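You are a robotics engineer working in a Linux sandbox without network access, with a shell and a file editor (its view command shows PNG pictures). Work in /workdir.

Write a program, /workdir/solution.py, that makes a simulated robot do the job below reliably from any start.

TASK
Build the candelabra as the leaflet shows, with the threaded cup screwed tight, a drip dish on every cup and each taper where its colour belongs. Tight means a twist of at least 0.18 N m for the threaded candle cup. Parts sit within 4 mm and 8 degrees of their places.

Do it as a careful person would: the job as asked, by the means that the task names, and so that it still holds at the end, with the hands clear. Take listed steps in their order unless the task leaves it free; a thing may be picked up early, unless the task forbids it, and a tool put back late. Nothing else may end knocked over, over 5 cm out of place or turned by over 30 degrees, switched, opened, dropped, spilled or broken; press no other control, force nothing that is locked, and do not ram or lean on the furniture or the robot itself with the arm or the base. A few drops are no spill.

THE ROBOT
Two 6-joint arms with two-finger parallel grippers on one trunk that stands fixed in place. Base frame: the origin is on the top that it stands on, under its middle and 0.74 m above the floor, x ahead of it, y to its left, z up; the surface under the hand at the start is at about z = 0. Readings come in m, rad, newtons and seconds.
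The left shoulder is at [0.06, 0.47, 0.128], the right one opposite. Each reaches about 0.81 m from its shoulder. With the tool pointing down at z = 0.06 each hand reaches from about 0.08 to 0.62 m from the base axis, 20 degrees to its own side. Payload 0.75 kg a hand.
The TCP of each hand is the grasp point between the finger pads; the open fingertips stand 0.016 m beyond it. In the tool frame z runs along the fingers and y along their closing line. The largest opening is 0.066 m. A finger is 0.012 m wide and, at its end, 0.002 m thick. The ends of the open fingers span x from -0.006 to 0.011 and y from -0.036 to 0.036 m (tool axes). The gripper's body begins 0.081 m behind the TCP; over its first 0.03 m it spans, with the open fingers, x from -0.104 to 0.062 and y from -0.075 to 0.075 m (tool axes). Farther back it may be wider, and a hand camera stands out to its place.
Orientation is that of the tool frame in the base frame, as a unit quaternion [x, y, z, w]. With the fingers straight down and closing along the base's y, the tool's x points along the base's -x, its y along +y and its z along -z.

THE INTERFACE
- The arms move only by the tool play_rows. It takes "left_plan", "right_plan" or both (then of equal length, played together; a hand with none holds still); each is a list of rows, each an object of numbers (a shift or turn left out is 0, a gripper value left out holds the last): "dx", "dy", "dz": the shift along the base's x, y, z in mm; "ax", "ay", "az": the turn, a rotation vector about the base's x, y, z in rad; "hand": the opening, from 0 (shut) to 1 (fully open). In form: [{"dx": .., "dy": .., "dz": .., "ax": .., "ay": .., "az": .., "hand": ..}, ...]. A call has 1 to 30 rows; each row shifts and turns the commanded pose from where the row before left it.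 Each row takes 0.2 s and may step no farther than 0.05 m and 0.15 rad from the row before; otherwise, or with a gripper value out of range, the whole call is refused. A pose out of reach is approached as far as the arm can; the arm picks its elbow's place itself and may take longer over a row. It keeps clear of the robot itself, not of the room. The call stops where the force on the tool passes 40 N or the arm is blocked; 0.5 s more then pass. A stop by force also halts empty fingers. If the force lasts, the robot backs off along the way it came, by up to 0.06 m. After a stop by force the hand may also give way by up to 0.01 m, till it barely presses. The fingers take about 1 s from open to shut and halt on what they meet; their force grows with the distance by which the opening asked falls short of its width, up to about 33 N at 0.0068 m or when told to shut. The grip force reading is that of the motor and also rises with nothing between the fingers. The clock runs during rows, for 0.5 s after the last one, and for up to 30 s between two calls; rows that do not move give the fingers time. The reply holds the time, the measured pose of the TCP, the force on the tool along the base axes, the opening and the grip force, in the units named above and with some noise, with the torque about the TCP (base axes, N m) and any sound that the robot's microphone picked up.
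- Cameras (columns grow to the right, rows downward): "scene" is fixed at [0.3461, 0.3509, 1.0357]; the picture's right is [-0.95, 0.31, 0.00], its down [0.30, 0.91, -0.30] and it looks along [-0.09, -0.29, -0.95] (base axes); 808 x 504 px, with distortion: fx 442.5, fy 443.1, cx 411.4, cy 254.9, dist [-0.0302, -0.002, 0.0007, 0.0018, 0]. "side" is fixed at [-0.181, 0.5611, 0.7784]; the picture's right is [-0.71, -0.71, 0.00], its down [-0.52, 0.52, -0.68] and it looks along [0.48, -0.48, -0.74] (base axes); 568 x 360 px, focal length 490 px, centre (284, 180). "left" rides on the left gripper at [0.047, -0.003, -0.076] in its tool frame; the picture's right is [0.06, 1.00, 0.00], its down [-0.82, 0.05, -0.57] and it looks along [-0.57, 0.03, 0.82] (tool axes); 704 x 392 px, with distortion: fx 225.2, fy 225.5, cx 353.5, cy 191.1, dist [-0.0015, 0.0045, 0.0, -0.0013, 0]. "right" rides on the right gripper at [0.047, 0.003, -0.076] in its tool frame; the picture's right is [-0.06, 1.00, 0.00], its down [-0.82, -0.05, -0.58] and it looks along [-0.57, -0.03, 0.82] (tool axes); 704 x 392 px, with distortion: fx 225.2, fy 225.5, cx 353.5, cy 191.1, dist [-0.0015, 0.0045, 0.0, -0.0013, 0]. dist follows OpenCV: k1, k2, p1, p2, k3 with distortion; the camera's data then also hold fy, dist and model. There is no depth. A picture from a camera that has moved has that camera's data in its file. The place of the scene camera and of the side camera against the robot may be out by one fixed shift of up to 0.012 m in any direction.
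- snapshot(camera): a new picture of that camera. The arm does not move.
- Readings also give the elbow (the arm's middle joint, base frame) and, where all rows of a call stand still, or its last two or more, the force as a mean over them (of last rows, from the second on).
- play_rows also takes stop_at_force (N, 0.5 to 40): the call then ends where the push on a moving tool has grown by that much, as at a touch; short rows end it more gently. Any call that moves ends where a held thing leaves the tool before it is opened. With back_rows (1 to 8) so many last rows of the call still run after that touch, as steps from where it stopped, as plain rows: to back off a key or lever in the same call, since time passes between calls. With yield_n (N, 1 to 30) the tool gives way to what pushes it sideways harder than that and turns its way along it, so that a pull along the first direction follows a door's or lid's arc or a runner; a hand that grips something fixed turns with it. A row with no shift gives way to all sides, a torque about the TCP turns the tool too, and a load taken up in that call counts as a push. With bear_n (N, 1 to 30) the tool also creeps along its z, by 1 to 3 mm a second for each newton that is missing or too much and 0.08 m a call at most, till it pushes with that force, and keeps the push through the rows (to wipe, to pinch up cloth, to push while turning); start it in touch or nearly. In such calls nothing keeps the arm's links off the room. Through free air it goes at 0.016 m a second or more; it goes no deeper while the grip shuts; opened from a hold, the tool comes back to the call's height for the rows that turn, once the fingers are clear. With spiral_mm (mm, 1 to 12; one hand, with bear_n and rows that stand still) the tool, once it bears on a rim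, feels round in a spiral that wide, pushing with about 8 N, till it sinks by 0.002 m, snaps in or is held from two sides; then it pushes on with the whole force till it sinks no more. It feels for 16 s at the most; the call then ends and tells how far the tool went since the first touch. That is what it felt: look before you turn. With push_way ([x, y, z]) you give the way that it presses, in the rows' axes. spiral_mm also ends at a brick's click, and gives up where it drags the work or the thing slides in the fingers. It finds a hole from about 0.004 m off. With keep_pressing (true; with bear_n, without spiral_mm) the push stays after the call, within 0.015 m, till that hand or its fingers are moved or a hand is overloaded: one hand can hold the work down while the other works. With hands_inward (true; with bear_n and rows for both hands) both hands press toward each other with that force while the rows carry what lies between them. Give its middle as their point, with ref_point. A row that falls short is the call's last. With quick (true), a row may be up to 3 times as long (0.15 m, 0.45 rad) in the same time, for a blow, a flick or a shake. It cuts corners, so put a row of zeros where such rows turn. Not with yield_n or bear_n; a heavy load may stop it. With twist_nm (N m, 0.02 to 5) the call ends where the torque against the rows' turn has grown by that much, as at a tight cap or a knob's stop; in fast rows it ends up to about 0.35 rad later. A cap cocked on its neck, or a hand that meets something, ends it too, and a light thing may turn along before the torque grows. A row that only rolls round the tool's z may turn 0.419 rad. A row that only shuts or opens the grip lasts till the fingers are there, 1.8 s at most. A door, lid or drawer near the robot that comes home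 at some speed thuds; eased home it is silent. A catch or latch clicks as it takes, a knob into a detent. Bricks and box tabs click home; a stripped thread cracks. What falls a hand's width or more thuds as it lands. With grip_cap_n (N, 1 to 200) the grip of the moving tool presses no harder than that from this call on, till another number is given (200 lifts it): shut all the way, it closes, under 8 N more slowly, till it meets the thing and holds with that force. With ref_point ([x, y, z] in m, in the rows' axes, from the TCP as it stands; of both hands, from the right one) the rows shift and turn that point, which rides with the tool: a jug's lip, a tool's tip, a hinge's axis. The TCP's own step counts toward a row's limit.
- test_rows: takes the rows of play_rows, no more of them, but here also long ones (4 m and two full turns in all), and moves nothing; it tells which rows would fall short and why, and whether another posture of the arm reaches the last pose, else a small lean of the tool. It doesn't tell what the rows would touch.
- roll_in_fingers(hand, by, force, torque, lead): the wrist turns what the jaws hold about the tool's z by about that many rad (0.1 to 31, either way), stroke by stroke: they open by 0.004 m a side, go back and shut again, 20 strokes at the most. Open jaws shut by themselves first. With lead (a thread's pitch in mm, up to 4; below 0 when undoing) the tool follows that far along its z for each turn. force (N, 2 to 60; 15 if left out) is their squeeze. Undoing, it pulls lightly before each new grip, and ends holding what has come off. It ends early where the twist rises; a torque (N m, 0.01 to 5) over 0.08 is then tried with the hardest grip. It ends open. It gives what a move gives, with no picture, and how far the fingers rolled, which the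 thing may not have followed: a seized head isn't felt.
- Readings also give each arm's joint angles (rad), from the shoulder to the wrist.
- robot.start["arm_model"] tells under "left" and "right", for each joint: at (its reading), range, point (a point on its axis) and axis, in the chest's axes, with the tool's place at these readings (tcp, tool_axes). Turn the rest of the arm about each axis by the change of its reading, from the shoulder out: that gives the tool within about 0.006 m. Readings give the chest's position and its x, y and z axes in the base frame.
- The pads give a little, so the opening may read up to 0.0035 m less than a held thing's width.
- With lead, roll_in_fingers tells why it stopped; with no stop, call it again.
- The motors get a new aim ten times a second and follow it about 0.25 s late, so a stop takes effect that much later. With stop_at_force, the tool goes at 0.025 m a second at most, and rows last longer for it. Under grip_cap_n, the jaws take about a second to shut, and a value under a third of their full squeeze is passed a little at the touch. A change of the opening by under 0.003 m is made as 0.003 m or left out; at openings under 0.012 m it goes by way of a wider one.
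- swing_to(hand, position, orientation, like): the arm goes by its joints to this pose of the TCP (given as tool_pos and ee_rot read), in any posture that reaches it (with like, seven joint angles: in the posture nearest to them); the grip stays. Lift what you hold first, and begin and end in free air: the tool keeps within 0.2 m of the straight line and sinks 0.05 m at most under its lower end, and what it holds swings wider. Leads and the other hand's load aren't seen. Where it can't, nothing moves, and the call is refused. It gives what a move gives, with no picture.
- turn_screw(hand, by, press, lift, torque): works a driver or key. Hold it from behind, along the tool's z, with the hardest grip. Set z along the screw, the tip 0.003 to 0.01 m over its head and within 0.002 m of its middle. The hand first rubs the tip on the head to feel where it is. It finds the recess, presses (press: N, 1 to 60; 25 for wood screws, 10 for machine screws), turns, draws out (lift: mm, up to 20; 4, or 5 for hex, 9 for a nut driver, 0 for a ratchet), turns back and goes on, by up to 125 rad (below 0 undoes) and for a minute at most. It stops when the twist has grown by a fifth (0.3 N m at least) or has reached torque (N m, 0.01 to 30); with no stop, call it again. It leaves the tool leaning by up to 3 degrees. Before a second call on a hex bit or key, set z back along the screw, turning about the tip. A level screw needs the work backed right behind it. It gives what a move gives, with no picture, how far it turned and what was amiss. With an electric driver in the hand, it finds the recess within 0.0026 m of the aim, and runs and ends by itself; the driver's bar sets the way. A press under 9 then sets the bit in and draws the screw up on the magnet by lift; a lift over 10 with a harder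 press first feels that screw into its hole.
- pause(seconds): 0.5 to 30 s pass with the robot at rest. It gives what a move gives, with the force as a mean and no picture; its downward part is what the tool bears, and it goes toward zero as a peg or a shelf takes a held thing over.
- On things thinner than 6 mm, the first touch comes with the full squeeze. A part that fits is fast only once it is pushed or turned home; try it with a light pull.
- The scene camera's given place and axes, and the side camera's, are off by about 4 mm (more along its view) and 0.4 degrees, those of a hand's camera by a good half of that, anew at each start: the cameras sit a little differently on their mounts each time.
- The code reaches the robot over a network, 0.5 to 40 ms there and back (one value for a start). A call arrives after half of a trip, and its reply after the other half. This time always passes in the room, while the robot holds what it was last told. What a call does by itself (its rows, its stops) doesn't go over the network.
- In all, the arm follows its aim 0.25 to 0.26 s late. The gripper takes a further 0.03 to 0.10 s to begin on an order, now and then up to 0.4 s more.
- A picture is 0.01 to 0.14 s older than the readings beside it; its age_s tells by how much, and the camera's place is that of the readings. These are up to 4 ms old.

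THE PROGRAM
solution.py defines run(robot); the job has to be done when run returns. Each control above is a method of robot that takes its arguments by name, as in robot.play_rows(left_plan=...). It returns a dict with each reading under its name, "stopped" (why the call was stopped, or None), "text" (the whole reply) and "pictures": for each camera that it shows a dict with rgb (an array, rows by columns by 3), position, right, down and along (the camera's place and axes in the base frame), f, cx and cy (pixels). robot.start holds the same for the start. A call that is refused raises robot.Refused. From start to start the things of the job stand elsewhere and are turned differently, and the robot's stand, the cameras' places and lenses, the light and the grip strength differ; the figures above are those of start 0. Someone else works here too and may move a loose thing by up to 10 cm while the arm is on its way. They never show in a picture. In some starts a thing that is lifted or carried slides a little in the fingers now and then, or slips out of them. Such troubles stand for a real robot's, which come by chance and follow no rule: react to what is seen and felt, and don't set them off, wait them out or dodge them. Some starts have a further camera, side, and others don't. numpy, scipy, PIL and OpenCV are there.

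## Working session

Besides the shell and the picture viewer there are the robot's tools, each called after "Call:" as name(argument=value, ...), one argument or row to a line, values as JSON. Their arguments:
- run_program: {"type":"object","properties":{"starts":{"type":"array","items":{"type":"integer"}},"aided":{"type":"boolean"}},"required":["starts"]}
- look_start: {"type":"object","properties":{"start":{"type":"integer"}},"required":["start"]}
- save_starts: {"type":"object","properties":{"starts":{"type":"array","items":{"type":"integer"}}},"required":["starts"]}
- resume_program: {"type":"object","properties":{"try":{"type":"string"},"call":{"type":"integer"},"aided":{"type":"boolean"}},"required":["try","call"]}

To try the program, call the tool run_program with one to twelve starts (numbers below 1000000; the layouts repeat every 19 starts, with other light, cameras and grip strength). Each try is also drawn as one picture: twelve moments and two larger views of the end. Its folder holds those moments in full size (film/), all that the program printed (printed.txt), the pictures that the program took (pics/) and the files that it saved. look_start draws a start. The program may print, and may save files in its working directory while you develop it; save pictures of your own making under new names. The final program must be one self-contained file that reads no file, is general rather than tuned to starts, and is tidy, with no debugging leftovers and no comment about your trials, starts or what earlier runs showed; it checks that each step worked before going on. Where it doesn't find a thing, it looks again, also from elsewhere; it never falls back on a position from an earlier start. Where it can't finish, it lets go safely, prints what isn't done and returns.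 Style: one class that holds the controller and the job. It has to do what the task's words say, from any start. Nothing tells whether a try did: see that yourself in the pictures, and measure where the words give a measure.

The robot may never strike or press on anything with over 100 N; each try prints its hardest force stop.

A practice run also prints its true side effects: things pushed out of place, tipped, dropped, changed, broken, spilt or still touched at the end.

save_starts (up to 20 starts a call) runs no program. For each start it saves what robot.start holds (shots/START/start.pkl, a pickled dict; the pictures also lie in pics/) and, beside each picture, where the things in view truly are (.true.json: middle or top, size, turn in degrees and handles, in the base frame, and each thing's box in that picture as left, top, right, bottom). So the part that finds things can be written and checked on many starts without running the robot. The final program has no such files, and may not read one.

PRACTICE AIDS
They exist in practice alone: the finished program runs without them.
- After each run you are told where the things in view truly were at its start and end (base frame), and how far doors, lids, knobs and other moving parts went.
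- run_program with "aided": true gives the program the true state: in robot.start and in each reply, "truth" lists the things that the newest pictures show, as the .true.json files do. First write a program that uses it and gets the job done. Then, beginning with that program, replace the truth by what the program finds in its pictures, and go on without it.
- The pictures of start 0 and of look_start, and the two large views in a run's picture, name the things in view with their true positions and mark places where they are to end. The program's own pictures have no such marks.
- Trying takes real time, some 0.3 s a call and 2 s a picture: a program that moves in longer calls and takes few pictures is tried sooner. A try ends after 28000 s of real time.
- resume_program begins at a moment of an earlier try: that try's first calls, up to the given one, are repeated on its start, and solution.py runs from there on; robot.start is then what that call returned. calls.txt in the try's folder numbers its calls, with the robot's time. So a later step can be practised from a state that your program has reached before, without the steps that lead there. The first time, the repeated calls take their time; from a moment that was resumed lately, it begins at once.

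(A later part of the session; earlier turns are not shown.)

```bash
cd /workdir && cat src/p6.py
```

```text
    def leaflet_steps(self):
        """What goes where, in the leaflet's order; `entry` is how far above its seat a part meets its holder."""
        def step(kind, holder, place, entry, play, colour=None):
            lift = entry + (34 if holder is self.post and kind != "cup" else 20)
            return Record(kind=kind, colour=colour, holder=holder, place=place, entry=entry * MM, lift=lift * MM,
                          play=play * MM, short={"cup": 8, "taper": 9}.get(kind, 4.5) * MM, part=None)

        long_arm, short_arm, cup = (self.named(kind)[0] for kind in ("long arm", "short arm", "cup"))
        steps = [step("long arm", self.post, np.eye(4), 68, 1.2),
                 step("bead", self.post, shift(0, 0, 18 * MM), 50, 1.0),
                 step("short arm", self.post, shift(0, 0, 42 * MM) @ turn(0, 0, np.pi / 2), 26, 1.2),
                 step("collar", self.post, shift(0, 0, 60 * MM), 8, 1.0),
                 step("cup", self.post, shift(0, 0, 70 * MM), 12, 0.6)]
        cups = [(long_arm, 110, "blue"), (long_arm, -110, "blue"), (short_arm, 80, "pink"), (short_arm, -80, "pink"),
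                (cup, 0, "cream")]
        steps += [step("dish", holder, shift(x * MM, 0, 20 * MM), 26, 0.65) for holder, x, _ in cups]
        return steps + [step("taper", holder, shift(x * MM, 0, 24 * MM), 22, 0.45, colour) for holder, x, colour in cups]

    def next_move(self, steps, layout, used):
        """Of the steps that the leaflet lets be next, the hardest one that can be done, and the best route for it."""
        def best_route(step, stops):
            seat = layout[id(step.holder)][1] @ step.place
            parts = [part for part in self.named(step.kind, step.colour) if id(part) in layout and id(part) not in used]
            return min((self.route(part, seat, step.lift, layout, stops) for part in parts), key=self.cost_of, default=None)

        steps = [step for step in steps if step.kind == steps[0].kind][:1 if steps[0].kind == "dish" else None]
        for stops in range(3):
            moves = [(step, route) for step in steps for route in [best_route(step, stops)] if route]
            if moves:
                step, route = max(moves, key=lambda move: self.cost_of(move[1]))
                if stops < 2 and self.cost_of(route) > 8 + 6 * stops:
                    route = min(route, best_route(step, stops + 1), key=self.cost_of)
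                return step, route
        return steps[0], None

    def steps_left(self):
        return [step for step in self.steps if step.part is None]

    def built_ids(self):
        return {id(thing) for thing in self.things if self.is_built(thing)}

    def rehearse(self, layout, limit):
        """Goes through the steps that are left in the mind.

        Gives their cost, how many stay undone (one that is only just possible counts in part), and where the snags lie.
        """
        layout, used, plan = dict(layout), self.built_ids(), Record(undone=0, cost=0, snags=[])
        steps = [step for step in self.steps_left() if step.kind != "cup" or id(self.named("cup")[0]) not in used]
        while steps and plan.cost < limit:
            step, route = self.next_move(steps, layout, used)
            if route is None:
                plan.snags = [pose[:3, 3] for key, (kind, pose) in layout.items() if kind == step.kind and key not in used]
                steps *= bool(plan.snags)  # a part that is missing is no matter of room
                break
            used.add(id(route[-1].part))
            around = self.obstacles({key: entry for key, entry in layout.items() if key not in used})
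            gaps, nearest = around.query(moved(route[-1].target, shape_of(step.kind).cloud), distance_upper_bound=0.1)
            if gaps.min() < 10 * MM:
                plan.snags = [around.data[nearest[gaps.argmin()]]]
                break
            if max(leg.cost for leg in route) > RISKY_COST:
                plan.undone, plan.snags = plan.undone + 0.25, plan.snags + [route[0].source[:3, 3]]
            plan.cost += self.cost_of(route) + 30 * np.exp(-gaps.min() / (8 * MM))
            layout[id(route[-1].part)] = step.kind, route[-1].target
            steps = [other for other in steps if other is not step]
        plan.undone += len(steps)
        return plan

    def hard_to_screw(self, layout):
        """Tells whether the cup is still to be screwed in, at a place where the arms only just reach it."""
        step = self.steps[4]
        site = self.site("cup", layout[id(self.post)][1] @ step.place, grasps_of("cup", "screw"), step.lift, None)
        return step.part is None and site.bounds.min() > 1.6

    def prospect(self, layout):
        """The better rehearsal of the two ways in which the arms go on the square post."""
        best = Record(undone=np.inf, cost=np.inf)
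        for spin in [turn(0, 0, 0)] + [turn(0, 0, np.pi / 2)] * (self.steps[0].part is None):
            plan = self.rehearse({**layout, id(self.post): ("post", layout[id(self.post)][1] @ spin)},
                                 np.inf if best.undone else best.cost)
            self.note("prospect", layout[id(self.foot)][1][:2, 3], spin[1, 0], float(plan.undone), plan.cost)
            plan.spin = spin
            best = min(best, plan, key=lambda each: (each.undone, each.cost))
        if self.hard_to_screw(layout):
            best.undone, best.snags = best.undone + 0.5, []
        return best

    # Finding things.

    @staticmethod
    def lookout(hand, inward, radius, height):
        """A pose with the fingers down, `inward` degrees round from straight ahead of the shoulder."""
        way = -np.sign(hand.shoulder[1]) * inward * DEGREE
        return shift(*hand.shoulder[:2], height) @ turn(0, 0, way) @ shift(radius, 0, 0) @ pointing(0)

    def stand_aside(self, hand):
        aside = self.lookout(hand, -30, 0.19, 0.28)
        if np.linalg.norm((self.pose_of(hand) - aside)[:3, 3]) > 0.05:
            self.travel(hand, aside)

    def take_turn(self, hand):
        """Clears the other hand out of the way."""
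        self.stand_aside(self.other(hand))

    def viewpoints(self, hand, point, distance):
        """Poses from which the hand's camera sees a point well, with the fingertips `distance` short of it."""
        obstacles, options = self.obstacles(self.layout()), []
        for azimuth in range(0, 360, 20):
            for tilt in (10, 27, 45):
                tool = shift(*point) @ turn(0, 0, azimuth * DEGREE) @ pointing(tilt * DEGREE) @ shift(0, 0, -FINGERTIP - distance)
                cost = strain(hand, self.postures_for(hand, tool)) + ((tilt - 27) / 25) ** 2
                if cost < np.inf and clearance(obstacles, placed(tool, hand_spheres(66)), 0.03) > 0.02:
                    options.append((cost, tool))
        return [tool for _, tool in sorted(options, key=lambda option: option[0])]

    def go_and_see(self, hand, tool):
        """Takes an empty hand to a viewpoint, with the fingers out of the camera's way."""
        self.take_turn(hand)
        self.travel(hand, tool)
        if hand.gap < 35 * MM:
            self.set_opening(hand, 60)

    def calibrate_camera(self, hand, view):
        """Finds where a hand's camera sits from the fingertips that it shows."""
        tips = [self.new_body(finger.kind + "tip", hand, finger.local, colour="dark") for finger in hand.fingers]
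        for _ in range(3):
            for tip in tips:
                self.confirm(view, tip, {None: screen(shape_of(tip.kind), np.eye(4))})

    def scan(self, camera, least=0.62):
        """Takes a picture, and searches it for what is missing."""
        view = self.view_of(camera)
        self.study(view)
        self.claim(view, least)
        return view

    def survey(self):
        """Looks the table over with all cameras."""
        for hand in self.hands:
            self.stand_aside(hand)
        for camera in self.fixed_cameras:
            self.scan(camera)
        for hand in self.hands:
            for inward in (20, 70):
                self.travel(hand, self.lookout(hand, inward, 0.22, 0.27))
                self.calibrate_camera(hand, self.scan(hand.camera))
            self.stand_aside(hand)

    def lacking(self):
        return [thing for thing in self.missing() if thing.kind not in SCENERY]

    def cameras_over(self, places):
        """Brings each free hand's camera over each of the places."""
        for place in places:
            for hand in self.hands:
                height = max(place[2], self.top - 0.06 if self.foot.local is None else 0.04)
                for tool in self.viewpoints(hand, [*place[:2], height], 0.12)[:1] if self.part_in(hand) is None else ():
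                    if self.tried(lambda: self.go_and_see(hand, tool)):
                        yield hand.camera

    def cameras_for_search(self):
        """Brings one camera after the other into place: near where a thing was last seen, then all over the table."""
        places = [thing.last_seen for thing in self.lacking() if thing.last_seen is not None]
        for hand in self.hands:
            if any(np.linalg.norm(self.pose_of(hand)[:2, 3] - place[:2]) < 0.15 for place in places):
                yield hand.camera
        if self.foot.local is not None:
            yield from self.cameras_over(places)
        for hand in self.hands:
            self.stand_aside(hand)
        yield from self.fixed_cameras
        yield from self.cameras_over(places + [(x, y, 0) for x in (0.2, 0.45) for y in (-0.3, 0, 0.3)])

    def search(self):
        """Looks for the parts that are missing till all are found, the second time round in any attitude."""
        for least in (0.62, 0.52):
            for camera in self.cameras_for_search() if self.lacking() else ():
                self.scan(camera, least)
                if not self.lacking():
                    return
            for thing in self.lacking():
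                thing.fallen = True

    def check_table(self):
        """Looks from above for parts that have been moved; after trouble, with the empty hands out of the view."""
        troubled, self.troubled = self.troubled, False
        for hand in self.hands:
            if troubled and self.part_in(hand) is None:
                self.stand_aside(hand)
        if self.drop_absent(self.view_of(self.fixed_cameras[0])):
            self.search()

    def find_post_turn(self):
        """Looks at the square post from close by with both hands to learn how it is turned."""
        for hand in self.hands:
            for tool in self.viewpoints(hand, moved(self.pose_of(self.post), [0, 0, 0.075]), 0.04)[:1]:
                self.go_and_see(hand, tool)
                view = self.look(hand, self.foot)
                if not self.post_turn_known():
                    self.fit_post_turn(view)
        if not self.post_turn_known():
            raise RuntimeError("the post can't be seen")
        self.arranged = False

    def fit_post_turn(self, view):
        """Tries all turns of the post, judged by the long arm once that is on it."""
        witness = self.steps[0].part or self.post
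        screens = [faces for key, faces in self.screens(view).items() if key not in (id(witness), id(self.post))]
        pose, jacobian = self.seen_from(view.camera, self.foot)
        prior = carry(88 * MM * pose[:3, 2]) @ jacobian
        prior = prior @ self.covariance @ prior.T + both(pose) @ np.diag(spread(0.3, 0.3, 0, 5) ** 2) @ both(pose).T
        fits = [align(view, colour_map(view, "brass"), shape_of(witness.kind),
                      pose @ shift(0, 0, 88 * MM) @ turn(0, 0, yaw * DEGREE), prior, screens) for yaw in range(0, 180, 9)]
        best = max(filter(None, fits), key=lambda fit: fit.support, default=None)
        if best:
            yaw = np.arctan2(*(inverse(pose) @ best.pose)[1::-1, 0])
            self.attach(self.post, self.foot, self.pose_of(self.foot) @ shift(0, 0, 88 * MM) @ turn(0, 0, yaw), spread(0, spin=5))
            self.confirm(view, witness)

    # The job.

    def arrange(self):
        """Chooses how the arms go on the post, but first moves a part or the foot if the job would get stuck."""
        layout = self.layout()
        plan, remedy = self.prospect(layout), None
        suspects = self.parts_near(plan.snags)
        if not all(part.seen_closely for part in suspects):
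            return self.examine([part for part in suspects if not part.seen_closely])
        shiftings = islice(self.shiftings(layout), 4 if plan.undone < 0.5 else None)
        for leg, outcome in chain(self.errands(layout, suspects), shiftings) if plan.undone else ():
            other = self.prospect(outcome)
            if other.undone < plan.undone:
                plan, remedy = other, leg
            if not plan.undone:
                break
        if remedy is None:
            self.post.local, self.arranged = self.post.local @ plan.spin, True
            return None
        self.note("remedy", remedy.part.kind, remedy.source[:3, 3], remedy.target[:3, 3], plan.undone)
        return self.drag_foot(remedy) if remedy.part is self.foot else self.carry_out(remedy)

    def parts_near(self, points):
        """The few parts on the table that lie nearest to any of the points."""
        def distance(part):
            cloud = moved(self.pose_of(part), shape_of(part.kind).cloud)
            return min((np.linalg.norm(cloud - point, axis=1).min() for point in points), default=np.inf)

        parts = [part for part in self.loose() if part is not self.foot and distance(part) < 0.13]
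        return sorted(parts, key=distance)[:3]

    def examine(self, parts):
        """Makes sure from close by that the parts are where they were seen from afar."""
        for part in parts:
            for camera in islice(self.cameras_over([self.pose_of(part)[:3, 3]]), 1):
                self.loosen(part, self.doubt_about(part, 3))
                self.look(camera.parent, part)
            part.seen_closely = True

    def errands(self, layout, parts):
        """Transfers that take one of the parts to a free spot well away from the foot, each with what comes of it."""
        spots = self.obstacles(layout, extra=moved(self.pose_of(self.foot), ring(0.14, 0.1, 24)))
        for part in parts:
            if part.kind != "taper" or self.pose_of(part)[2, 2] < 0.9:
                relay = self.relay(part, layout, spots)
                for leg in sorted(filter(None, (relay.leg(0, place) for place in relay.places)), key=lambda leg: leg.cost)[:2]:
                    yield leg, {**layout, id(part): (part.kind, leg.target)}

    def shiftings(self, layout):
        """Transfers that slide the foot to other places, the likeliest first, each with what comes of it."""
        foot, built = self.pose_of(self.foot), self.built_ids()
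        around = self.obstacles({key: entry for key, entry in layout.items() if key not in built})
        body = np.vstack([moved(pose, shape_of(kind).cloud[::5]) for key, (kind, pose) in layout.items() if key in built])
< truncated lines 274-340 >
        self.note("grip", part.kind, hand.gap * 1000)
        if not self.holds(hand):
            self.let_go(hand)
            self.loosen(part, self.doubt_about(part, 5))
            raise RuntimeError(f"the fingers missed the {part.kind}")

    def pick(self, leg):
        """Takes a part and lifts it."""
        hand, part = leg.hand, leg.part
        self.grip(leg, leg.grasp.force)
        held = inverse(self.pose_of(hand)) @ self.pose_of(part)
        held[1, 3] -= moved(held @ hand.grasp.pose @ inverse(leg.grasp.pose), leg.grasp.point)[1]
        self.attach(part, hand, self.pose_of(hand) @ held, spread(1.2, 1.2, 1.5, 1.5) * [1, 0.3, 1, 1, 1.3, 1])
        obstacles, cloud = self.obstacles(self.layout()), moved(self.pose_of(part), shape_of(part.kind).cloud[::3])
        self.rise(hand, max(np.linspace(HOVER, 20 * MM, 5),
                            key=lambda z: min(obstacles.query(cloud + [0, 0, z], distance_upper_bound=0.02)[0].min(), 0.012)))
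        self.look(hand, part)

    def let_go(self, hand):
        opening, hand.grasp = hand.grasp.opening - 4, None
        self.set_opening(hand, opening)

    def tool_for(self, hand, pose):
        """The tool's pose at which the held part has the given one."""
        return pose @ inverse(self.pose_of(self.part_in(hand))) @ self.pose_of(hand)

    def set_down(self, hand, target):
        """Sets the held part down on the table."""
        part, self.attempt = self.part_in(hand), target @ hand.grasp.pose
        self.travel(hand, self.tool_for(hand, shift(0, 0, HOVER) @ target))
        self.loosen(part, self.doubt_about(part, 0.7))
        self.look_below(hand, part)
        self.glide(hand, self.tool_for(hand, shift(0, 0, 10 * MM) @ target))
        self.lower(hand, shift(*(self.pose_of(part) - target)[:2, 3], -2 * MM) @ target, HOVER)
        rest = shift(*(self.pose_of(part) - target)[:2, 3], 0) @ target
        self.let_go(hand)
        self.attach(part, None, rest, self.resting_spread(part, rest, 3, 3))
        part.fallen = True
        if 0.5 < rest[2, 2] < 0.98:
            self.lose(part)
        self.rise(hand, HOVER)
        if part.local is not None:
            self.look(hand, part)

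    def get_rid_of(self, hand):
        """Takes what a hand was left holding to its seat by another way, or else to a free spot on the table."""
        part, step, obstacles = self.part_in(hand), self.part_in(hand).step, self.obstacles(self.layout())

        def target_for(pose, lift, most):
            cost, tool = self.site(part.kind, pose, [hand.grasp], lift, obstacles).best(int(hand is self.hands[1]), 0)
            return tool @ inverse(hand.grasp.pose) if cost < most else None

        hand.grasp.pose[:3, :3] = (inverse(self.pose_of(part)) @ self.pose_of(hand))[:3, :3]
        self.take_turn(hand)
        if step and self.foot.local is not None and self.post_turn_known():
            target = target_for(self.pose_of(step.holder) @ step.place, step.lift, 9)
            if target is not None:
                return self.seat(hand, step, inverse(self.pose_of(step.holder)) @ target)
        for tilt in (0, *RESTS.get(part.kind, ())):
            for stand in self.stands(part.kind, tilt, obstacles):
                target = target_for(stand, HOVER, 12)
                if target is not None:
                    return self.set_down(hand, target)
        raise RuntimeError(f"there is no room to set the {part.kind} down")

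    def seat(self, hand, step, place):
        """Brings the held part to its place on the step's holder and lets go of it there."""
        part, holder = self.part_in(hand), step.holder
        part.step = step

        def seat(height, aside=(0, 0)):
            return self.pose_of(holder) @ shift(*aside, height) @ place

        self.attempt = seat(0) @ hand.grasp.pose
        self.travel(hand, self.tool_for(hand, seat(step.lift)))
        self.loosen(part, self.doubt_about(part, 0.7))
        self.loosen(self.foot, spread(1.5))
        self.look(hand, part, holder)
        self.glide(hand, self.tool_for(hand, seat(step.entry + 10 * MM)), step=4 * MM)
        for attempt in range(14):
            aside = step.play * np.sqrt(attempt) * np.array([np.cos(2.4 * attempt), np.sin(2.4 * attempt)])
            self.line_up(hand, step, lambda height: seat(step.entry + height, aside))
            left = self.lower(hand, seat(0), step.entry - 7 * MM)
            self.note("lowered", attempt, difference(seat(0), self.pose_of(part)))
            self.loosen(part, self.doubt_about(part, 0.4))
            self.loosen(self.foot, spread(0.5))
            self.look(hand, part, holder)
            self.note("looked", attempt, difference(seat(0), self.pose_of(part)))
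            if left < step.short:
                break
            self.play(hand, [shift(0, 0, z) @ hand.command for z in np.linspace(0, step.entry + 10 * MM - left, 6)[1:]])
            self.loosen(self.foot, spread(0.5))
        else:
            raise RuntimeError(f"the {part.kind} doesn't go into its place")
        if part.kind == "cup":
            self.attach(part, holder, seat(5.5 * MM), spread(0.3, 1, 0.5))
            self.set_opening(hand, 0, HARDEST_GRIP)
            return self.tighten(hand, step)
        self.let_go(hand)
        self.attach(part, holder, seat(0), spread(0.6, 0.6, 1.5, 2 * (part.kind in BRANCHES)))
        return self.leave(hand, step, part)

    def leave(self, hand, step, part):
        """Draws the hand away from a part that it has put in place."""
        self.loosen(self.foot, spread(1.5))
        self.loosen(self.post, spread(0, spin=1.5))
        step.part = part
        self.rise(hand, HOVER)
        self.verify(hand, step)
        self.note("left", difference(self.pose_of(step.holder) @ step.place, self.pose_of(part))[:3] * 1000)

    def verify(self, hand, step, from_here=True):
        """Makes sure by eye that a part sits in its place; if it doesn't, its step is to be done again."""
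        part = step.part
        for attempt in range(not from_here, 4):
            if attempt:
                tools = self.viewpoints(hand, moved(self.pose_of(part), shape_of(part.kind).middle), 0.07)
                if tools:
                    self.go_and_see(hand, tools[5 * (attempt - 1) % len(tools)])
                self.loosen(part, spread(0.6, 0.6, 1.5))
            fit = self.look(hand, part).fits.get(id(part))
            if fit is not None and fit.good:
                return
        step.part = None
        self.lose(part, fallen=True)
        raise RuntimeError(f"the {part.kind} doesn't sit in its place")

    def line_up(self, hand, step, over_entry):
        """Steers the held part by eye till it hangs just over the place where it meets its holder."""
        part = self.part_in(hand)

        def miss():
            return difference(over_entry(3.5 * MM), self.pose_of(part))

        def lined_up():
            return np.hypot(*miss()[:2]) < step.play and abs(miss()[2]) < 2 * MM

        for _ in range(10):
            self.look(hand, part, step.holder)
            error = miss()
            self.note("line", error)
            if np.hypot(*error[3:5]) > 10 * DEGREE:
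                raise RuntimeError(f"the {part.kind} has turned in the fingers")
            if np.hypot(*error[3:5]) > 2.5 * DEGREE or np.hypot(*error[:2]) > 5 * MM or (
                    abs(error[5]) > 2 * DEGREE and part.kind in BRANCHES):
                self.glide(hand, self.tool_for(hand, over_entry(10 * MM)), step=4 * MM)
            elif lined_up():
                return
            for _ in range(5):
                self.trim(hand, 0.7 * miss()[:3])
                self.note("   trim", miss())
                if lined_up():
                    break
        raise RuntimeError(f"the {part.kind} can't be lined up")

    def tighten(self, hand, step):
        """Screws the gripped cup down in quick strokes till it is snug, and then slowly till it is tight."""
        cup, snug, turned, slow_strokes = self.named("cup")[0], False, 0.0, 0
        for stroke in range(20):
            start = hand.angles[5]
            if snug:
                self.roll(hand, 0.7, 0.025, twist_nm=max(TIGHT_TORQUE - 0.025 * slow_strokes, 0.22))
            else:
                self.roll(hand, min(2.3 - start, 3.8), 0.13, THREAD_LEAD, twist_nm=SNUG_TORQUE)
            if not self.holds(hand):
                hand.grasp = None  # fingers that opened beside the cup would push the candelabra over
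                raise RuntimeError("the cup slipped out of the fingers")
            turned, slow_strokes, stop = turned + hand.angles[5] - start, slow_strokes + snug, hand.stop
            tight, snug = snug and "torque" in stop, "torque" in stop
            height = (inverse(self.pose_of(step.holder) @ step.place) @ self.pose_of(cup))[2, 3]
            self.note("stroke", stroke, snug, tight, turned, height * 1000, hand.gap * 1000)
            if tight and height > 3 * MM and turned < 15:  # cocked on the thread
                tight = snug = False
                self.roll(hand, max(-2.7 - hand.angles[5], -3.8), 0.13, THREAD_LEAD)
            self.set_opening(hand, 42)
            if tight:
                hand.grasp = None
                return self.leave(hand, step, cup)
            if stop:
                self.fix_command(hand)
            self.regrip(hand, cup, min(hand.angles[5] - 0.2, 1.5) if snug else -1.7)
        self.let_go(hand)
        raise RuntimeError("the cup doesn't get tight")

    def regrip(self, hand, cup, roll):
        """Rolls the open fingers back to a reading of the last joint, and shuts them on the cup again."""
        def miss():
            return moved(self.pose_of(cup), grasp.pose[:3, 3]) - self.pose_of(hand)[:3, 3]

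        grasp, hand.grasp = hand.grasp, None
        self.roll(hand, roll - hand.angles[5])
        self.loosen(cup, spread(0.1, 1))
        self.loosen(self.foot, spread(1))
        self.look(hand, cup)
        for _ in range(5):
            self.note("centre", miss() * 1000)
            if np.abs(miss()).max() < 1.7 * MM or np.abs(miss()).max() > 15 * MM:
                break
            self.play(hand, [shift(*np.clip(0.8 * miss(), -3 * MM, 3 * MM)) @ hand.command] * 2)
        if np.abs(miss()).max() > 3.5 * MM:
            raise RuntimeError("the fingers aren't round the cup")
        self.set_opening(hand, 0, HARDEST_GRIP)
        hand.grasp = grasp
        if not self.holds(hand):
            self.let_go(hand)
            raise RuntimeError("the fingers missed the cup")

    def resume_screwing(self, step):
        """Takes hold of the cup that stands on its thread, and tightens it."""
        cup = self.named("cup")[0]
        site = self.site("cup", self.pose_of(cup), grasps_of("cup", "screw"), 20 * MM, self.obstacles(self.layout(), cup))
        leg = self.transfer(cup, site, site)
        if leg is None:
            raise RuntimeError("no hand reaches the cup")
        self.grip(leg, HARDEST_GRIP)
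        cup.step = step
        self.tighten(leg.hand, step)

    def note(self, *values):
        pass

    def recover(self):
        """Gets the hands up after something went wrong, and high if it isn't known where the foot stands."""
        for hand in self.hands:
            if hand.grasp and self.part_in(hand) is None:
                self.let_go(hand)
            height = max(hand.free_height, (self.top + 0.04) * (self.foot.local is None)) - self.pose_of(hand)[2, 3]
            if height > 10 * MM:
                self.rise(hand, height)

    def advance(self):
        """Does a step, or the next thing on the way to it."""
        self.attempt = None
        self.recover()
        self.search()
        self.check_table()
        for hand in self.hands:
            if self.part_in(hand):
                return self.get_rid_of(hand)
        if self.foot.local is None:
            raise RuntimeError("the foot isn't found")
        if not self.post_turn_known():
            return self.find_post_turn()
        if self.steps_left() and not self.arranged:
            return self.arrange()
        if not self.steps_left():
            return self.inspect()
        if self.steps_left()[0].kind == "cup" and self.is_built(self.named("cup")[0]):
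            return self.resume_screwing(self.steps_left()[0])
        step, route = self.next_move(self.steps_left(), self.layout(), self.built_ids())
        if route is None:
            self.arranged = False
            raise RuntimeError(f"no {step.kind} can be brought to its place")
        self.note("leg", step.kind, route[0].hand.name, len(route), route[0].cost, np.degrees(np.arccos(-route[0].take[2, 2])))
        return self.carry_out(route[0], step)

    def tried(self, action):
        """Does something; tells whether it went well, and keeps away in future from a pose at which it didn't."""
        try:
            action()
            return True
        except (RuntimeError, self.robot.Refused) as trouble:
            print(f"Trouble: {trouble}.")
            self.note("TROUBLE", trouble)
            self.setbacks += [] if self.attempt is None else [self.attempt]
            self.troubled = True
            return False

    def work(self):
        """Goes on till the job is done, or till many tries in a row have brought it no further."""
        tries, fewest = 0, len(self.steps_left())
        while not self.done and tries < 20:
            self.tried(self.advance)
            tries, fewest = (0, len(self.steps_left())) if len(self.steps_left()) < fewest else (tries + 1, fewest)

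    def withdraw(self):
        self.recover()
        for hand in self.hands:
            self.stand_aside(hand)

    def inspect(self):
        """Checks with the hands clear that the tapers, which hold all else in, still stand in their cups."""
        self.withdraw()
        view = self.scan(self.fixed_cameras[0])
        for step in self.steps:
            fit = view.fits.get(id(step.part))
            if step.kind == "taper" and not (fit and fit.good):
                hand = min(self.hands, key=lambda each: np.linalg.norm(each.shoulder - self.pose_of(step.part)[:3, 3]))
                self.verify(hand, step, from_here=False)
        self.withdraw()
        self.done = True

    def give_up(self):
        """Sets down what the hands hold, takes them away and tells what isn't done."""
        for hand in self.hands * 3:
            self.tried(self.recover)
            if self.part_in(hand):
                self.part_in(hand).step = None
                self.tried(lambda: self.get_rid_of(hand))
        self.tried(self.withdraw)
        left = [f"{step.colour or ''} {step.kind}".strip() for step in self.steps_left()]
        print("Not done: " + (", ".join(left) or "the last check") + ".")

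    def build(self):
        self.tried(self.survey)
        self.work()
        if self.done:
            print("The candelabra is built.")
        else:
            self.give_up()


def run(robot):
    CandelabraBuilder(robot).build()
```

```bash
cd /workdir && sed -n 272,342p src/p6.py; cat src/dev.py
```

```text
        around = self.obstacles({key: entry for key, entry in layout.items() if key not in built})
        body = np.vstack([moved(pose, shape_of(kind).cloud[::5]) for key, (kind, pose) in layout.items() if key in built])
        offsets = [radius * way for radius in (0.04, 0.08, 0.13) for way in ring(1, 0, 12)]
        offsets.sort(key=lambda offset: np.linalg.norm(offset) + 0.6 * np.linalg.norm((foot[:3, 3] + offset)[:2] - BEST_STAND))
        for offset in offsets:
            outcome = {key: (kind, shift(*offset) @ pose if key in built else pose) for key, (kind, pose) in layout.items()}
            room = min(around.query(body + share * offset, distance_upper_bound=0.1)[0].min() for share in (0.3, 0.6, 1))
            leg = room > 15 * MM and not self.hard_to_screw(outcome) and self.shifting(offset, layout, around)
            if leg:
                yield leg, outcome

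    def shifting(self, offset, layout, around):
        """The best way to slide the foot by an offset without turning it."""
        foot, obstacles = self.pose_of(self.foot), self.obstacles(layout, without=self.foot)
        source = self.site("foot", foot, grasps_of("foot", "carry"), HOVER, obstacles)

        def best(side, index):
            take = source.best(side, index)[1]
            tools = np.array([shift(*share * offset + [0, 0, z]) @ take for share, z in ((0.5, 0), (1, 0), (1, HOVER))])
            room = min(clearance(around, placed(tool, hand_spheres(66))) for tool in tools)
            return strain(self.hands[side], self.postures_for(self.hands[side], tools)).sum() if room > 8 * MM else np.inf, tools[1]

        return self.transfer(self.foot, source, Record(bounds=0, best=best))

    def drag_foot(self, leg):
        """Slides the foot over the table, since it is too heavy to lift."""
        hand, offset = leg.hand, (leg.target - leg.source)[:3, 3]
        self.grip(leg, leg.grasp.force)
        start = self.pose_of(hand)
        goal = shift(*offset + [0, 0, 3 * MM]) @ start
        try:
            self.glide(hand, goal, step=5 * MM, touching=True)
            if not hand.stop:  # the soft joints leave the foot short of the goal
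                lag = np.clip((goal - self.pose_of(hand))[:2, 3], -0.02, 0.02)
                self.glide(hand, shift(*lag, 0) @ goal, step=5 * MM, touching=True)
        finally:
            self.follow(hand, [hand.angles], touching=True)
            rest = shift(*(self.pose_of(hand) - start)[:2, 3], 0) @ leg.source
            self.let_go(hand)
            self.attach(self.foot, None, rest, spread(5, 0.2, 0.2))
            self.loosen(self.post, spread(0, spin=30))
        self.rise(hand, HOVER)
        self.look(hand, self.foot)

    def look_below(self, hand, part):
        """Looks at a part before the hand goes down to the table, and at whether all else there is still in place."""
        if self.drop_absent(self.look(hand, part)):
            raise RuntimeError("something on the table has been moved")

    def carry_out(self, leg, step=None):
        """Takes a part to a spot on the table, or to its seat for a step."""
        place = inverse(self.pose_of(step.holder)) @ leg.target if leg.seating else None
        self.pick(leg)
        return self.seat(leg.hand, step, place) if leg.seating else self.set_down(leg.hand, leg.target)

    def grip(self, leg, force):
        """Steers the open fingers round a part and shuts them."""
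        hand, part = leg.hand, leg.part
        self.attempt, held, part.step = leg.take, inverse(leg.take) @ leg.source, None
        self.take_turn(hand)
        self.travel(hand, shift(0, 0, HOVER) @ leg.take, leg.grasp.opening)
        self.loosen(part, self.doubt_about(part, 1))
        for height in (20 * MM, 0):
            self.look_below(hand, part)
            if np.linalg.norm((self.pose_of(part) - leg.source)[:3, 3]) > 12 * MM:
                raise RuntimeError(f"the {part.kind} has moved")
            self.reach(hand, shift(0, 0, height) @ self.pose_of(part) @ inverse(held), (3 if height else 1.8) * MM)
        self.set_opening(hand, 0, force)
        hand.grasp = Record(**{**vars(leg.grasp), "pose": inverse(held)})
        self.note("grip", part.kind, hand.gap * 1000)
        if not self.holds(hand):


# ---- development tail
import pickle, time, traceback, os
def fmt(v):
    if isinstance(v,np.ndarray) and v.shape==(6,): return '[%.1f %.1f %.1f | %.1f %.1f %.1f]'%(*(v[:3]*1000),*np.degrees(v[3:]))
    if isinstance(v,np.ndarray): return str(np.round(v,3).tolist())
    return '%.2f'%v if isinstance(v,float) else str(v)
LOG=open('log.txt','w');RESUME=None
class Tap:
    def __init__(s,robot): s.r=robot;s.start=robot.start;s.n=0;s.t=0;s.Refused=robot.Refused;s.calls=[];s.last=None
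    def __getattr__(s,name):
        def call(**kw):
            s.n+=1;r=getattr(s.r,name)(**kw);s.t=r.get('time_s',s.t);s.last=r
            s.calls.append((s.n,name,kw,{k:v for k,v in r.items() if k!='pictures'}))
            return r
        return call
def say(*v):
    LOG.write('%d %.0fs '%(TAP.n,TAP.t)+' '.join(map(fmt,v))+'\n');LOG.flush()
class Dev(CandelabraBuilder):
    def note(s,*v): s.flush();say(*v)
    def dump(s): return {k:x for k,x in s.__dict__.items() if k not in('robot','pending')}
    def view_of(s,camera):
        s.flush();v=super().view_of(camera);pic=dict(TAP.last['pictures'][camera.kind]);pic['rgb']=cv2.imencode('.png',pic['rgb'])[1]
        pickle.dump((s.dump(),camera,pic,TAP.last.get('truth')),open('look%03d.pkl'%TAP.n,'wb'));s.pending=(TAP.n,v,TAP.last.get('truth'));return v
    def flush(s):
        if not getattr(s,'pending',None): return
        n,v,T=s.pending;s.pending=None
        LOG.write('   look %d %s: '%(n,v.camera.kind)+' '.join('%s%s%.0f'%(t.kind[:3],'+' if v.fits[id(t)].good else '!',v.fits[id(t)].agreement*100) for t in s.things if v.fits.get(id(t)))+(' MISSING '+','.join(t.kind for t in s.missing()) if s.missing() else '')+'\n')
    def play(s,*a,**k): s.flush();return super().play(*a,**k)
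    def advance(s):
        pickle.dump(s.dump(),open('chk%03d.pkl'%TAP.n,'wb'));say('CHK');return super().advance()
def run(robot):
    global TAP
    TAP=Tap(robot);t0=time.time();c0=time.process_time()
    try:
        if RESUME:
            b=Dev.__new__(Dev);d=pickle.load(open(RESUME[0],'rb'));b.__dict__.update(d[0] if isinstance(d,tuple) else d);b.robot=TAP;TAP.n=RESUME[1];b.survey=lambda:None
            del b.survey;AGAIN(b)
        else: b=Dev(TAP);MAIN(b)
        b.flush()
    except Exception: say(traceback.format_exc());print(traceback.format_exc()[-600:])
    pickle.dump(TAP.calls,open('calls.pkl','wb'));pickle.dump(b.dump(),open('end.pkl','wb'))
    say('real %.0f cpu %.0f'%(time.time()-t0,time.process_time()-c0))
def MAIN(b): b.build()
def AGAIN(b): b.work()
```

```bash
cd /workdir && cat src/p3.py
```

```text
def grounded(kind, attitude):
    """The pose in which a thing that is turned so touches the table, with its middle over the origin."""
    shape = shape_of(kind)
    x, y, _ = moved(attitude, shape.middle)
    return shift(-x, -y, -moved(attitude, shape.vertices)[:, 2].min()) @ attitude


def rests_of(kind, fallen):
    """For each way in which a kind of thing may rest, its poses over the origin of the table."""
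    if kind == "leaflet":
        return [[turn(0, 0, yaw * DEGREE) for yaw in range(-40, 40, 2)]]
    ways = []
    for tilt in RESTS.get(kind, (0,))[:None if fallen else 1]:
        rest = shift(0, 0, 8 * MM * (kind == "taper" and tilt == 0)) @ grounded(kind, turn(tilt * DEGREE, 0, 0))
        span = 2 * np.pi if tilt % 180 else np.pi * (kind in (*BRANCHES, "rack"))
        ways.append([turn(0, 0, yaw) @ rest for yaw in np.arange(0, span + 0.01, 9 * MM / shape_of(kind).radius)])
    return ways


def probes_of(kind, rest):
    """Points that show the colour of a resting thing, and points round it that don't."""
    if kind == "leaflet":  # only its lower part stands out against the table
        def frame(margin):
            places = [(across, -margin) for across in np.linspace(-195, 195, 16)]
            places += [(side * (210 + margin), up) for side in (1, -1) for up in np.linspace(15, 90, 8)]
            return moved(rest, np.array(places) @ [[0, 1, 0], [0.524, 0, 0.852]] * MM)

        return frame(-10), frame(12)
    cloud, ways = moved(rest, shape_of(kind).cloud), ring(1, 0, 16)
    return cloud[np.linspace(0, len(cloud) - 1, 48).astype(int)], cloud[(cloud @ ways.T).argmax(axis=0)] + 9 * MM * ways


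def likely_poses(view, to_camera, colours, kind, rests, count):
    """The poses on the table in which a shape covers its colour best, and no more than that, with their scores."""
    step = (8 if kind == "leaflet" else 3) * MM
    spots = np.stack(np.meshgrid(*[np.arange(low, high, step) for low, high in TABLE], [0.0]), axis=-1).reshape(-1, 3)
    nearby = cv2.dilate(colours, np.ones((7, 7), np.uint8))
    middles = moved(to_camera, spots + [0, 0, probes_of(kind, rests[0])[0][:, 2].mean()])
    pixels = np.clip(project(view, middles), 0, view.size - 1).astype(int)
    spots = spots[in_picture(view, middles, 0) & (nearby[pixels[:, 1], pixels[:, 0]] > 0.4)][:30000]
    if not len(spots):
        return []
    scores = []
    for rest in rests:
        inside, around = (sample(colours, project(view, np.float32(moved(to_camera, spots)[:, None] + probes @ to_camera[:3, :3].T)))
                          for probes in probes_of(kind, rest))
        scores.append(inside.mean(axis=1) - 0.8 * around.mean(axis=1))
    best, scores, poses = np.argmax(scores, axis=0), np.max(scores, axis=0), []
    while len(poses) < count and scores.max() > 0.15:
        peak = scores.argmax()
        poses.append((scores[peak], shift(*spots[peak]) @ rests[best[peak]]))
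        scores[np.linalg.norm(spots - spots[peak], axis=1) < 15 * MM] = 0
    return poses


def align(view, colours, shape, pose, prior, screens):
    """Fits a shape to the picture from a pose in the camera's frame that is known to the covariance `prior`."""
    line = contour(view, shape, pose, screens, most=150)
    if line.rim.sum() < 12:
        return None
    motion = pixel_jacobian(view, pose, line.points)
    values, vectors = np.linalg.eigh(prior)
    root, twist = vectors * np.sqrt(np.maximum(values, 0)), np.zeros(6)
    blur = np.sqrt(((motion @ root) ** 2).sum(axis=(1, 2)).mean())
    if blur > 1.2:
        pixels, random, draw = project(view, moved(pose, line.points)), np.random.default_rng(0), np.zeros(6)
        for scale, count in ((1.4, 60 * blur ** 2), (min(1.0, 4 / blur), 500), (min(0.5, 1.5 / blur), 300)):
            draws = np.vstack([draw, draw + scale * random.standard_normal((int(min(count, 6000)), 6))])
            shifts = np.float32(draws @ root.T) @ np.float32(motion.reshape(-1, 6).T)
            scores = likeness(view, colours, line, np.float32(pixels) + shifts.reshape(len(draws), -1, 2))
            draw = draws[np.argmax(scores - 0.004 * (draws ** 2).sum(axis=1))]
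        twist = root @ draw
    for reaches in ((4, 3, 3), (2, 2, 2)):
        line = contour(view, shape, nudged(pose, twist), screens)
        if line.rim.sum() < 12:
            return None
        for reach in reaches:
            weight, pull, agreement, support = edge_evidence(view, nudged(pose, twist), line, reach)
            pull = pull + weight @ twist
            twist = prior @ np.linalg.solve(np.eye(6) + weight @ prior, pull)
    pose = nudged(pose, twist)
    pixels = project(view, moved(pose, line.points))[None]
    inner = pixels[:, line.rim] - 1.5 * line.normals[line.rim]
    return Record(pose=pose, weight=weight, pull=pull - weight @ twist, agreement=agreement, size=line.rim.sum(),
                  support=support, score=likeness(view, colours, line, pixels)[0], colour=sample(colours, inner).mean(),
                  table=sample(view.colours["table"], inner).mean())


@lru_cache(maxsize=None)
def hand_spheres(opening):
    """Spheres (x, y, z, radius) that cover the gripper, for an opening in whole mm."""
    shape = shape_of("first finger")
    finger = np.vstack([shape.vertices, shape.cloud[np.unique(np.round(shape.cloud / (7 * MM)), axis=0, return_index=True)[1]]])
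    finger = np.c_[finger + [0, opening * MM / 2, 0], np.zeros(len(finger))]
    spheres = [finger, finger * [1, -1, 1, 1], [[0, 0, z, 0.04] for z in (-0.14, -0.17, -0.2)]]
    for box in (((-32, 32), (-75, 75), (-125, -76)), ((-104, -30), (-28, 28), (-150, -81)),
                ((30, 66), (-25, 25), (-120, -66))):
        grid = np.meshgrid(*[np.linspace(low + 10, high - 10, (high - low) // 20 + 1) for low, high in box], [14])
        spheres.append(np.stack(grid, axis=-1).reshape(-1, 4) * MM)
    return np.vstack(spheres)


def link_spheres(points):
    """Spheres that cover the upper arm and the forearm."""
    centres = np.vstack([np.linspace(points[1], points[2], 8), np.linspace(points[2], points[3], 9)])
    return np.c_[centres, np.full(len(centres), 0.045)]


def placed(pose, spheres):
    return np.c_[moved(pose, spheres[:, :3]), spheres[:, 3]]


def clearance(obstacles, spheres, most=0.04):
    """The smallest gap between the spheres and the obstacles, up to `most`."""
    for radius in np.unique(spheres[:, 3])[::-1]:
        if most > 0:
            gaps = obstacles.query(spheres[spheres[:, 3] == radius, :3], distance_upper_bound=radius + most)[0] - radius
            most = min(most, gaps.min())
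    return most


def headroom(spheres):
    """The smallest gap between the spheres and the table."""
    return (spheres[:, 2] - spheres[:, 3]).min()


@lru_cache(maxsize=None)
def surface_of(kind):
    return cKDTree(shape_of(kind).cloud)


def body_room(angles):
    """How far the hand keeps from its own shoulder, and the wrist from the waist's axis, beyond what they must."""
    _, lean, bend, roll, pitch, _ = np.moveaxis(angles, -1, 0)
    across = UPPER_ARM[0] * np.cos(bend) - UPPER_ARM[2] * np.sin(bend)
    along = UPPER_ARM[0] * np.sin(bend) + UPPER_ARM[2] * np.cos(bend) + FOREARM
    palm = np.sqrt(across ** 2 + along ** 2 + 0.13 ** 2
                   + 2 * 0.13 * (across * np.sin(pitch) * np.cos(roll) + along * np.cos(pitch)))
    return np.minimum(palm - 0.18, across * np.cos(lean + bend) + along * np.sin(lean + bend) - 0.06)


def strain(hand, angles):
    """How awkward a posture is, or each of many; infinite beyond the joints' limits."""
    angles = angles * [-np.sign(hand.shoulder[1]), 1, 1, 1, 1, 1]
    margins, room = np.minimum(angles - JOINT_LOW, JOINT_HIGH - angles), body_room(angles) - 0.015
    cost = np.exp(-np.abs(margins) / [0.08, 0.2, 0.2, 0.2, 0.2, 0.2]) + [0, 0, 0, 0.15, 0, 0.08] * angles ** 2
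    return np.where(np.minimum(margins.min(axis=-1), room) < 0, np.inf, cost.sum(axis=-1) + np.exp(-np.abs(room) / 0.02))


def rows_between(before, after):
    """Enough rows for a move of the joints, or for each of many, that no row is too long or turns too far."""
    step = after - before
    return np.maximum(np.linalg.norm(step * [0.65, 0.65, 0.5, 0.15, 0.2, 0], axis=-1) / 0.04,
                      np.linalg.norm(step, axis=-1) / 0.095)


def postures_near(hand, start, goal, random):
    """Random postures within the joints' limits round the straight way between two, mostly above it."""
    for _ in range(10000):
        tool = arm_chain(hand.shoulder, start + np.clip(random.uniform(-1, 2), 0, 1) * (goal - start))[0]
        twist = random.normal([0, 0, 0.09, 0, 0, 0], [0.07, 0.07, 0.06, 0.2, 0.2, 0.2]) * random.uniform(0.1, 1.1)
        angles = arm_angles(hand.shoulder, nudged(tool, twist))
        if strain(hand, angles) < np.inf:
            yield angles


def connect(start, goal, stretch, aims):
    """Grows a tree of free ways from each end, in turn towards an aim and towards each other, till they meet."""
    trees = [[[start]], [[goal]]]
    for count, aim in enumerate(chain([goal], aims)):
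        ways = [None, None]
        for side in (count % 2, 1 - count % 2):
            way = trees[side][rows_between(np.array([each[-1] for each in trees[side]]), aim).argmin()]
            for angles in stretch(way[-1], aim):
                way = [*way, angles]
                trees[side].append(way)
            ways[side], aim = way, way[-1]
        if ways[0][-1] is ways[1][-1]:
            return ways[0] + ways[1][-2::-1]
    return None


def straighten(way, stretch):
    """Cuts the corners of a way wherever that is free."""
    for span in (len(way), 40, 25, 16, 10, 6, 4):
        for first in range(0, len(way), span // 3 + 1):
            piece = way[first:first + span]
            cut = stretch(piece[0], piece[-1]) if len(piece) > 2 else []
            if cut and cut[-1] is piece[-1] and len(cut) < len(piece):
                way = way[:first + 1] + cut + way[first + span:]
    return way


@lru_cache(maxsize=None)
def grasps_of(kind, purpose):
    """The ways to hold a part in order to "carry", "screw" or "turn" it, as poses of the tool in its frame."""
    def grasp(frame, tilt, depth, width, dislike, slack=20):
        pose = frame @ pointing(tilt * DEGREE) @ shift(-2 * MM * (purpose != "screw"), 0, depth * MM - FINGERTIP)
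        sight = inverse(pose)[:3, 3] - CAMERA_PLACE
        off_centre = np.arccos(sight @ CAMERA_AXIS / np.linalg.norm(sight)) / DEGREE
        flatness = EDGE_ON - np.arcsin(abs(pose[2, :3] @ sight) / np.linalg.norm(sight)) if kind == "dish" else -np.pi
        blindness = np.exp((off_centre - 31) / 3) + 3 * np.exp(flatness / (4 * DEGREE))
        return Record(pose=pose, point=frame[:3, 3], width=width, dislike=dislike, force=force,
                      opening=min(width + slack, int(FULL_OPENING / MM)),
                      blindness=blindness if off_centre < 35 and flatness < 0 else np.inf)

    width, heights, standing, lying = GRIPS[kind]
    force = HARDEST_GRIP if kind == "foot" or kind in BRANCHES and purpose == "turn" else GRIP_FORCE
    if purpose == "screw":
        return [grasp(shift(0, 0, heights[0] * MM), 0, standing + 4, width, 0)]
    if purpose == "carry":
        return [grasp(turn(0, 0, azimuth * DEGREE) @ shift(0, 0, height * MM), tilt, standing, width,
                      0.2 * rank + ((tilt - (15 if kind == "taper" else 25)) / 25) ** 2 + 0.5 * (azimuth / 90) ** 2)
                for rank, height in enumerate(heights) for tilt in (-20, 0, 15, 27, 40, 46, 52)
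                for azimuth in (range(-90, 90, 10) if kind in BRANCHES else (0,))]
    if kind in BRANCHES:
        by_cup = [grasp(shift(BRANCHES[kind] * MM, 0, 37 * MM) @ turn(0, 0, azimuth * DEGREE), tilt, 10, 27, 1 + tilt / 50)
                  for azimuth in (-90, 90) for tilt in (0, 15, 27, 40)]
        return by_cup + [grasp(shift(x * MM, 0, 18 * MM) @ turn(roll * DEGREE, 0, 0), tilt, 6, 7, 2 + abs(tilt) / 50, 13)
                         for x in (-35, 35) for roll in (-140, -102, -60, -40, 40, 60, 102, 140) for tilt in (-20, 0, 20)]
    grasps = [grasp(shift(0, 0, heights[0] * MM), side * tilt, depth, width, abs(tilt - 45) / 50 + (slack < 20), slack)
              for side in (1, -1) for tilt in (35, 45, 55, 70, 90, 110, 135, 180)
              for depth, slack in ((lying, 20), (lying / 2, 12))]
    if kind == "cup":
        grasps += [grasp(shift(0, 0, 23 * MM) @ turn(side * np.pi / 2, 0, 0), 0, 10, 46, 2) for side in (1, -1)]
    return grasps


@lru_cache(maxsize=None)
def spins_of(kind):
    """The turns about its own axis that leave a part as it is."""
    return np.array([turn(0, 0, angle * DEGREE) for angle in range(0, 360, 180 if kind in BRANCHES else 10)])
```

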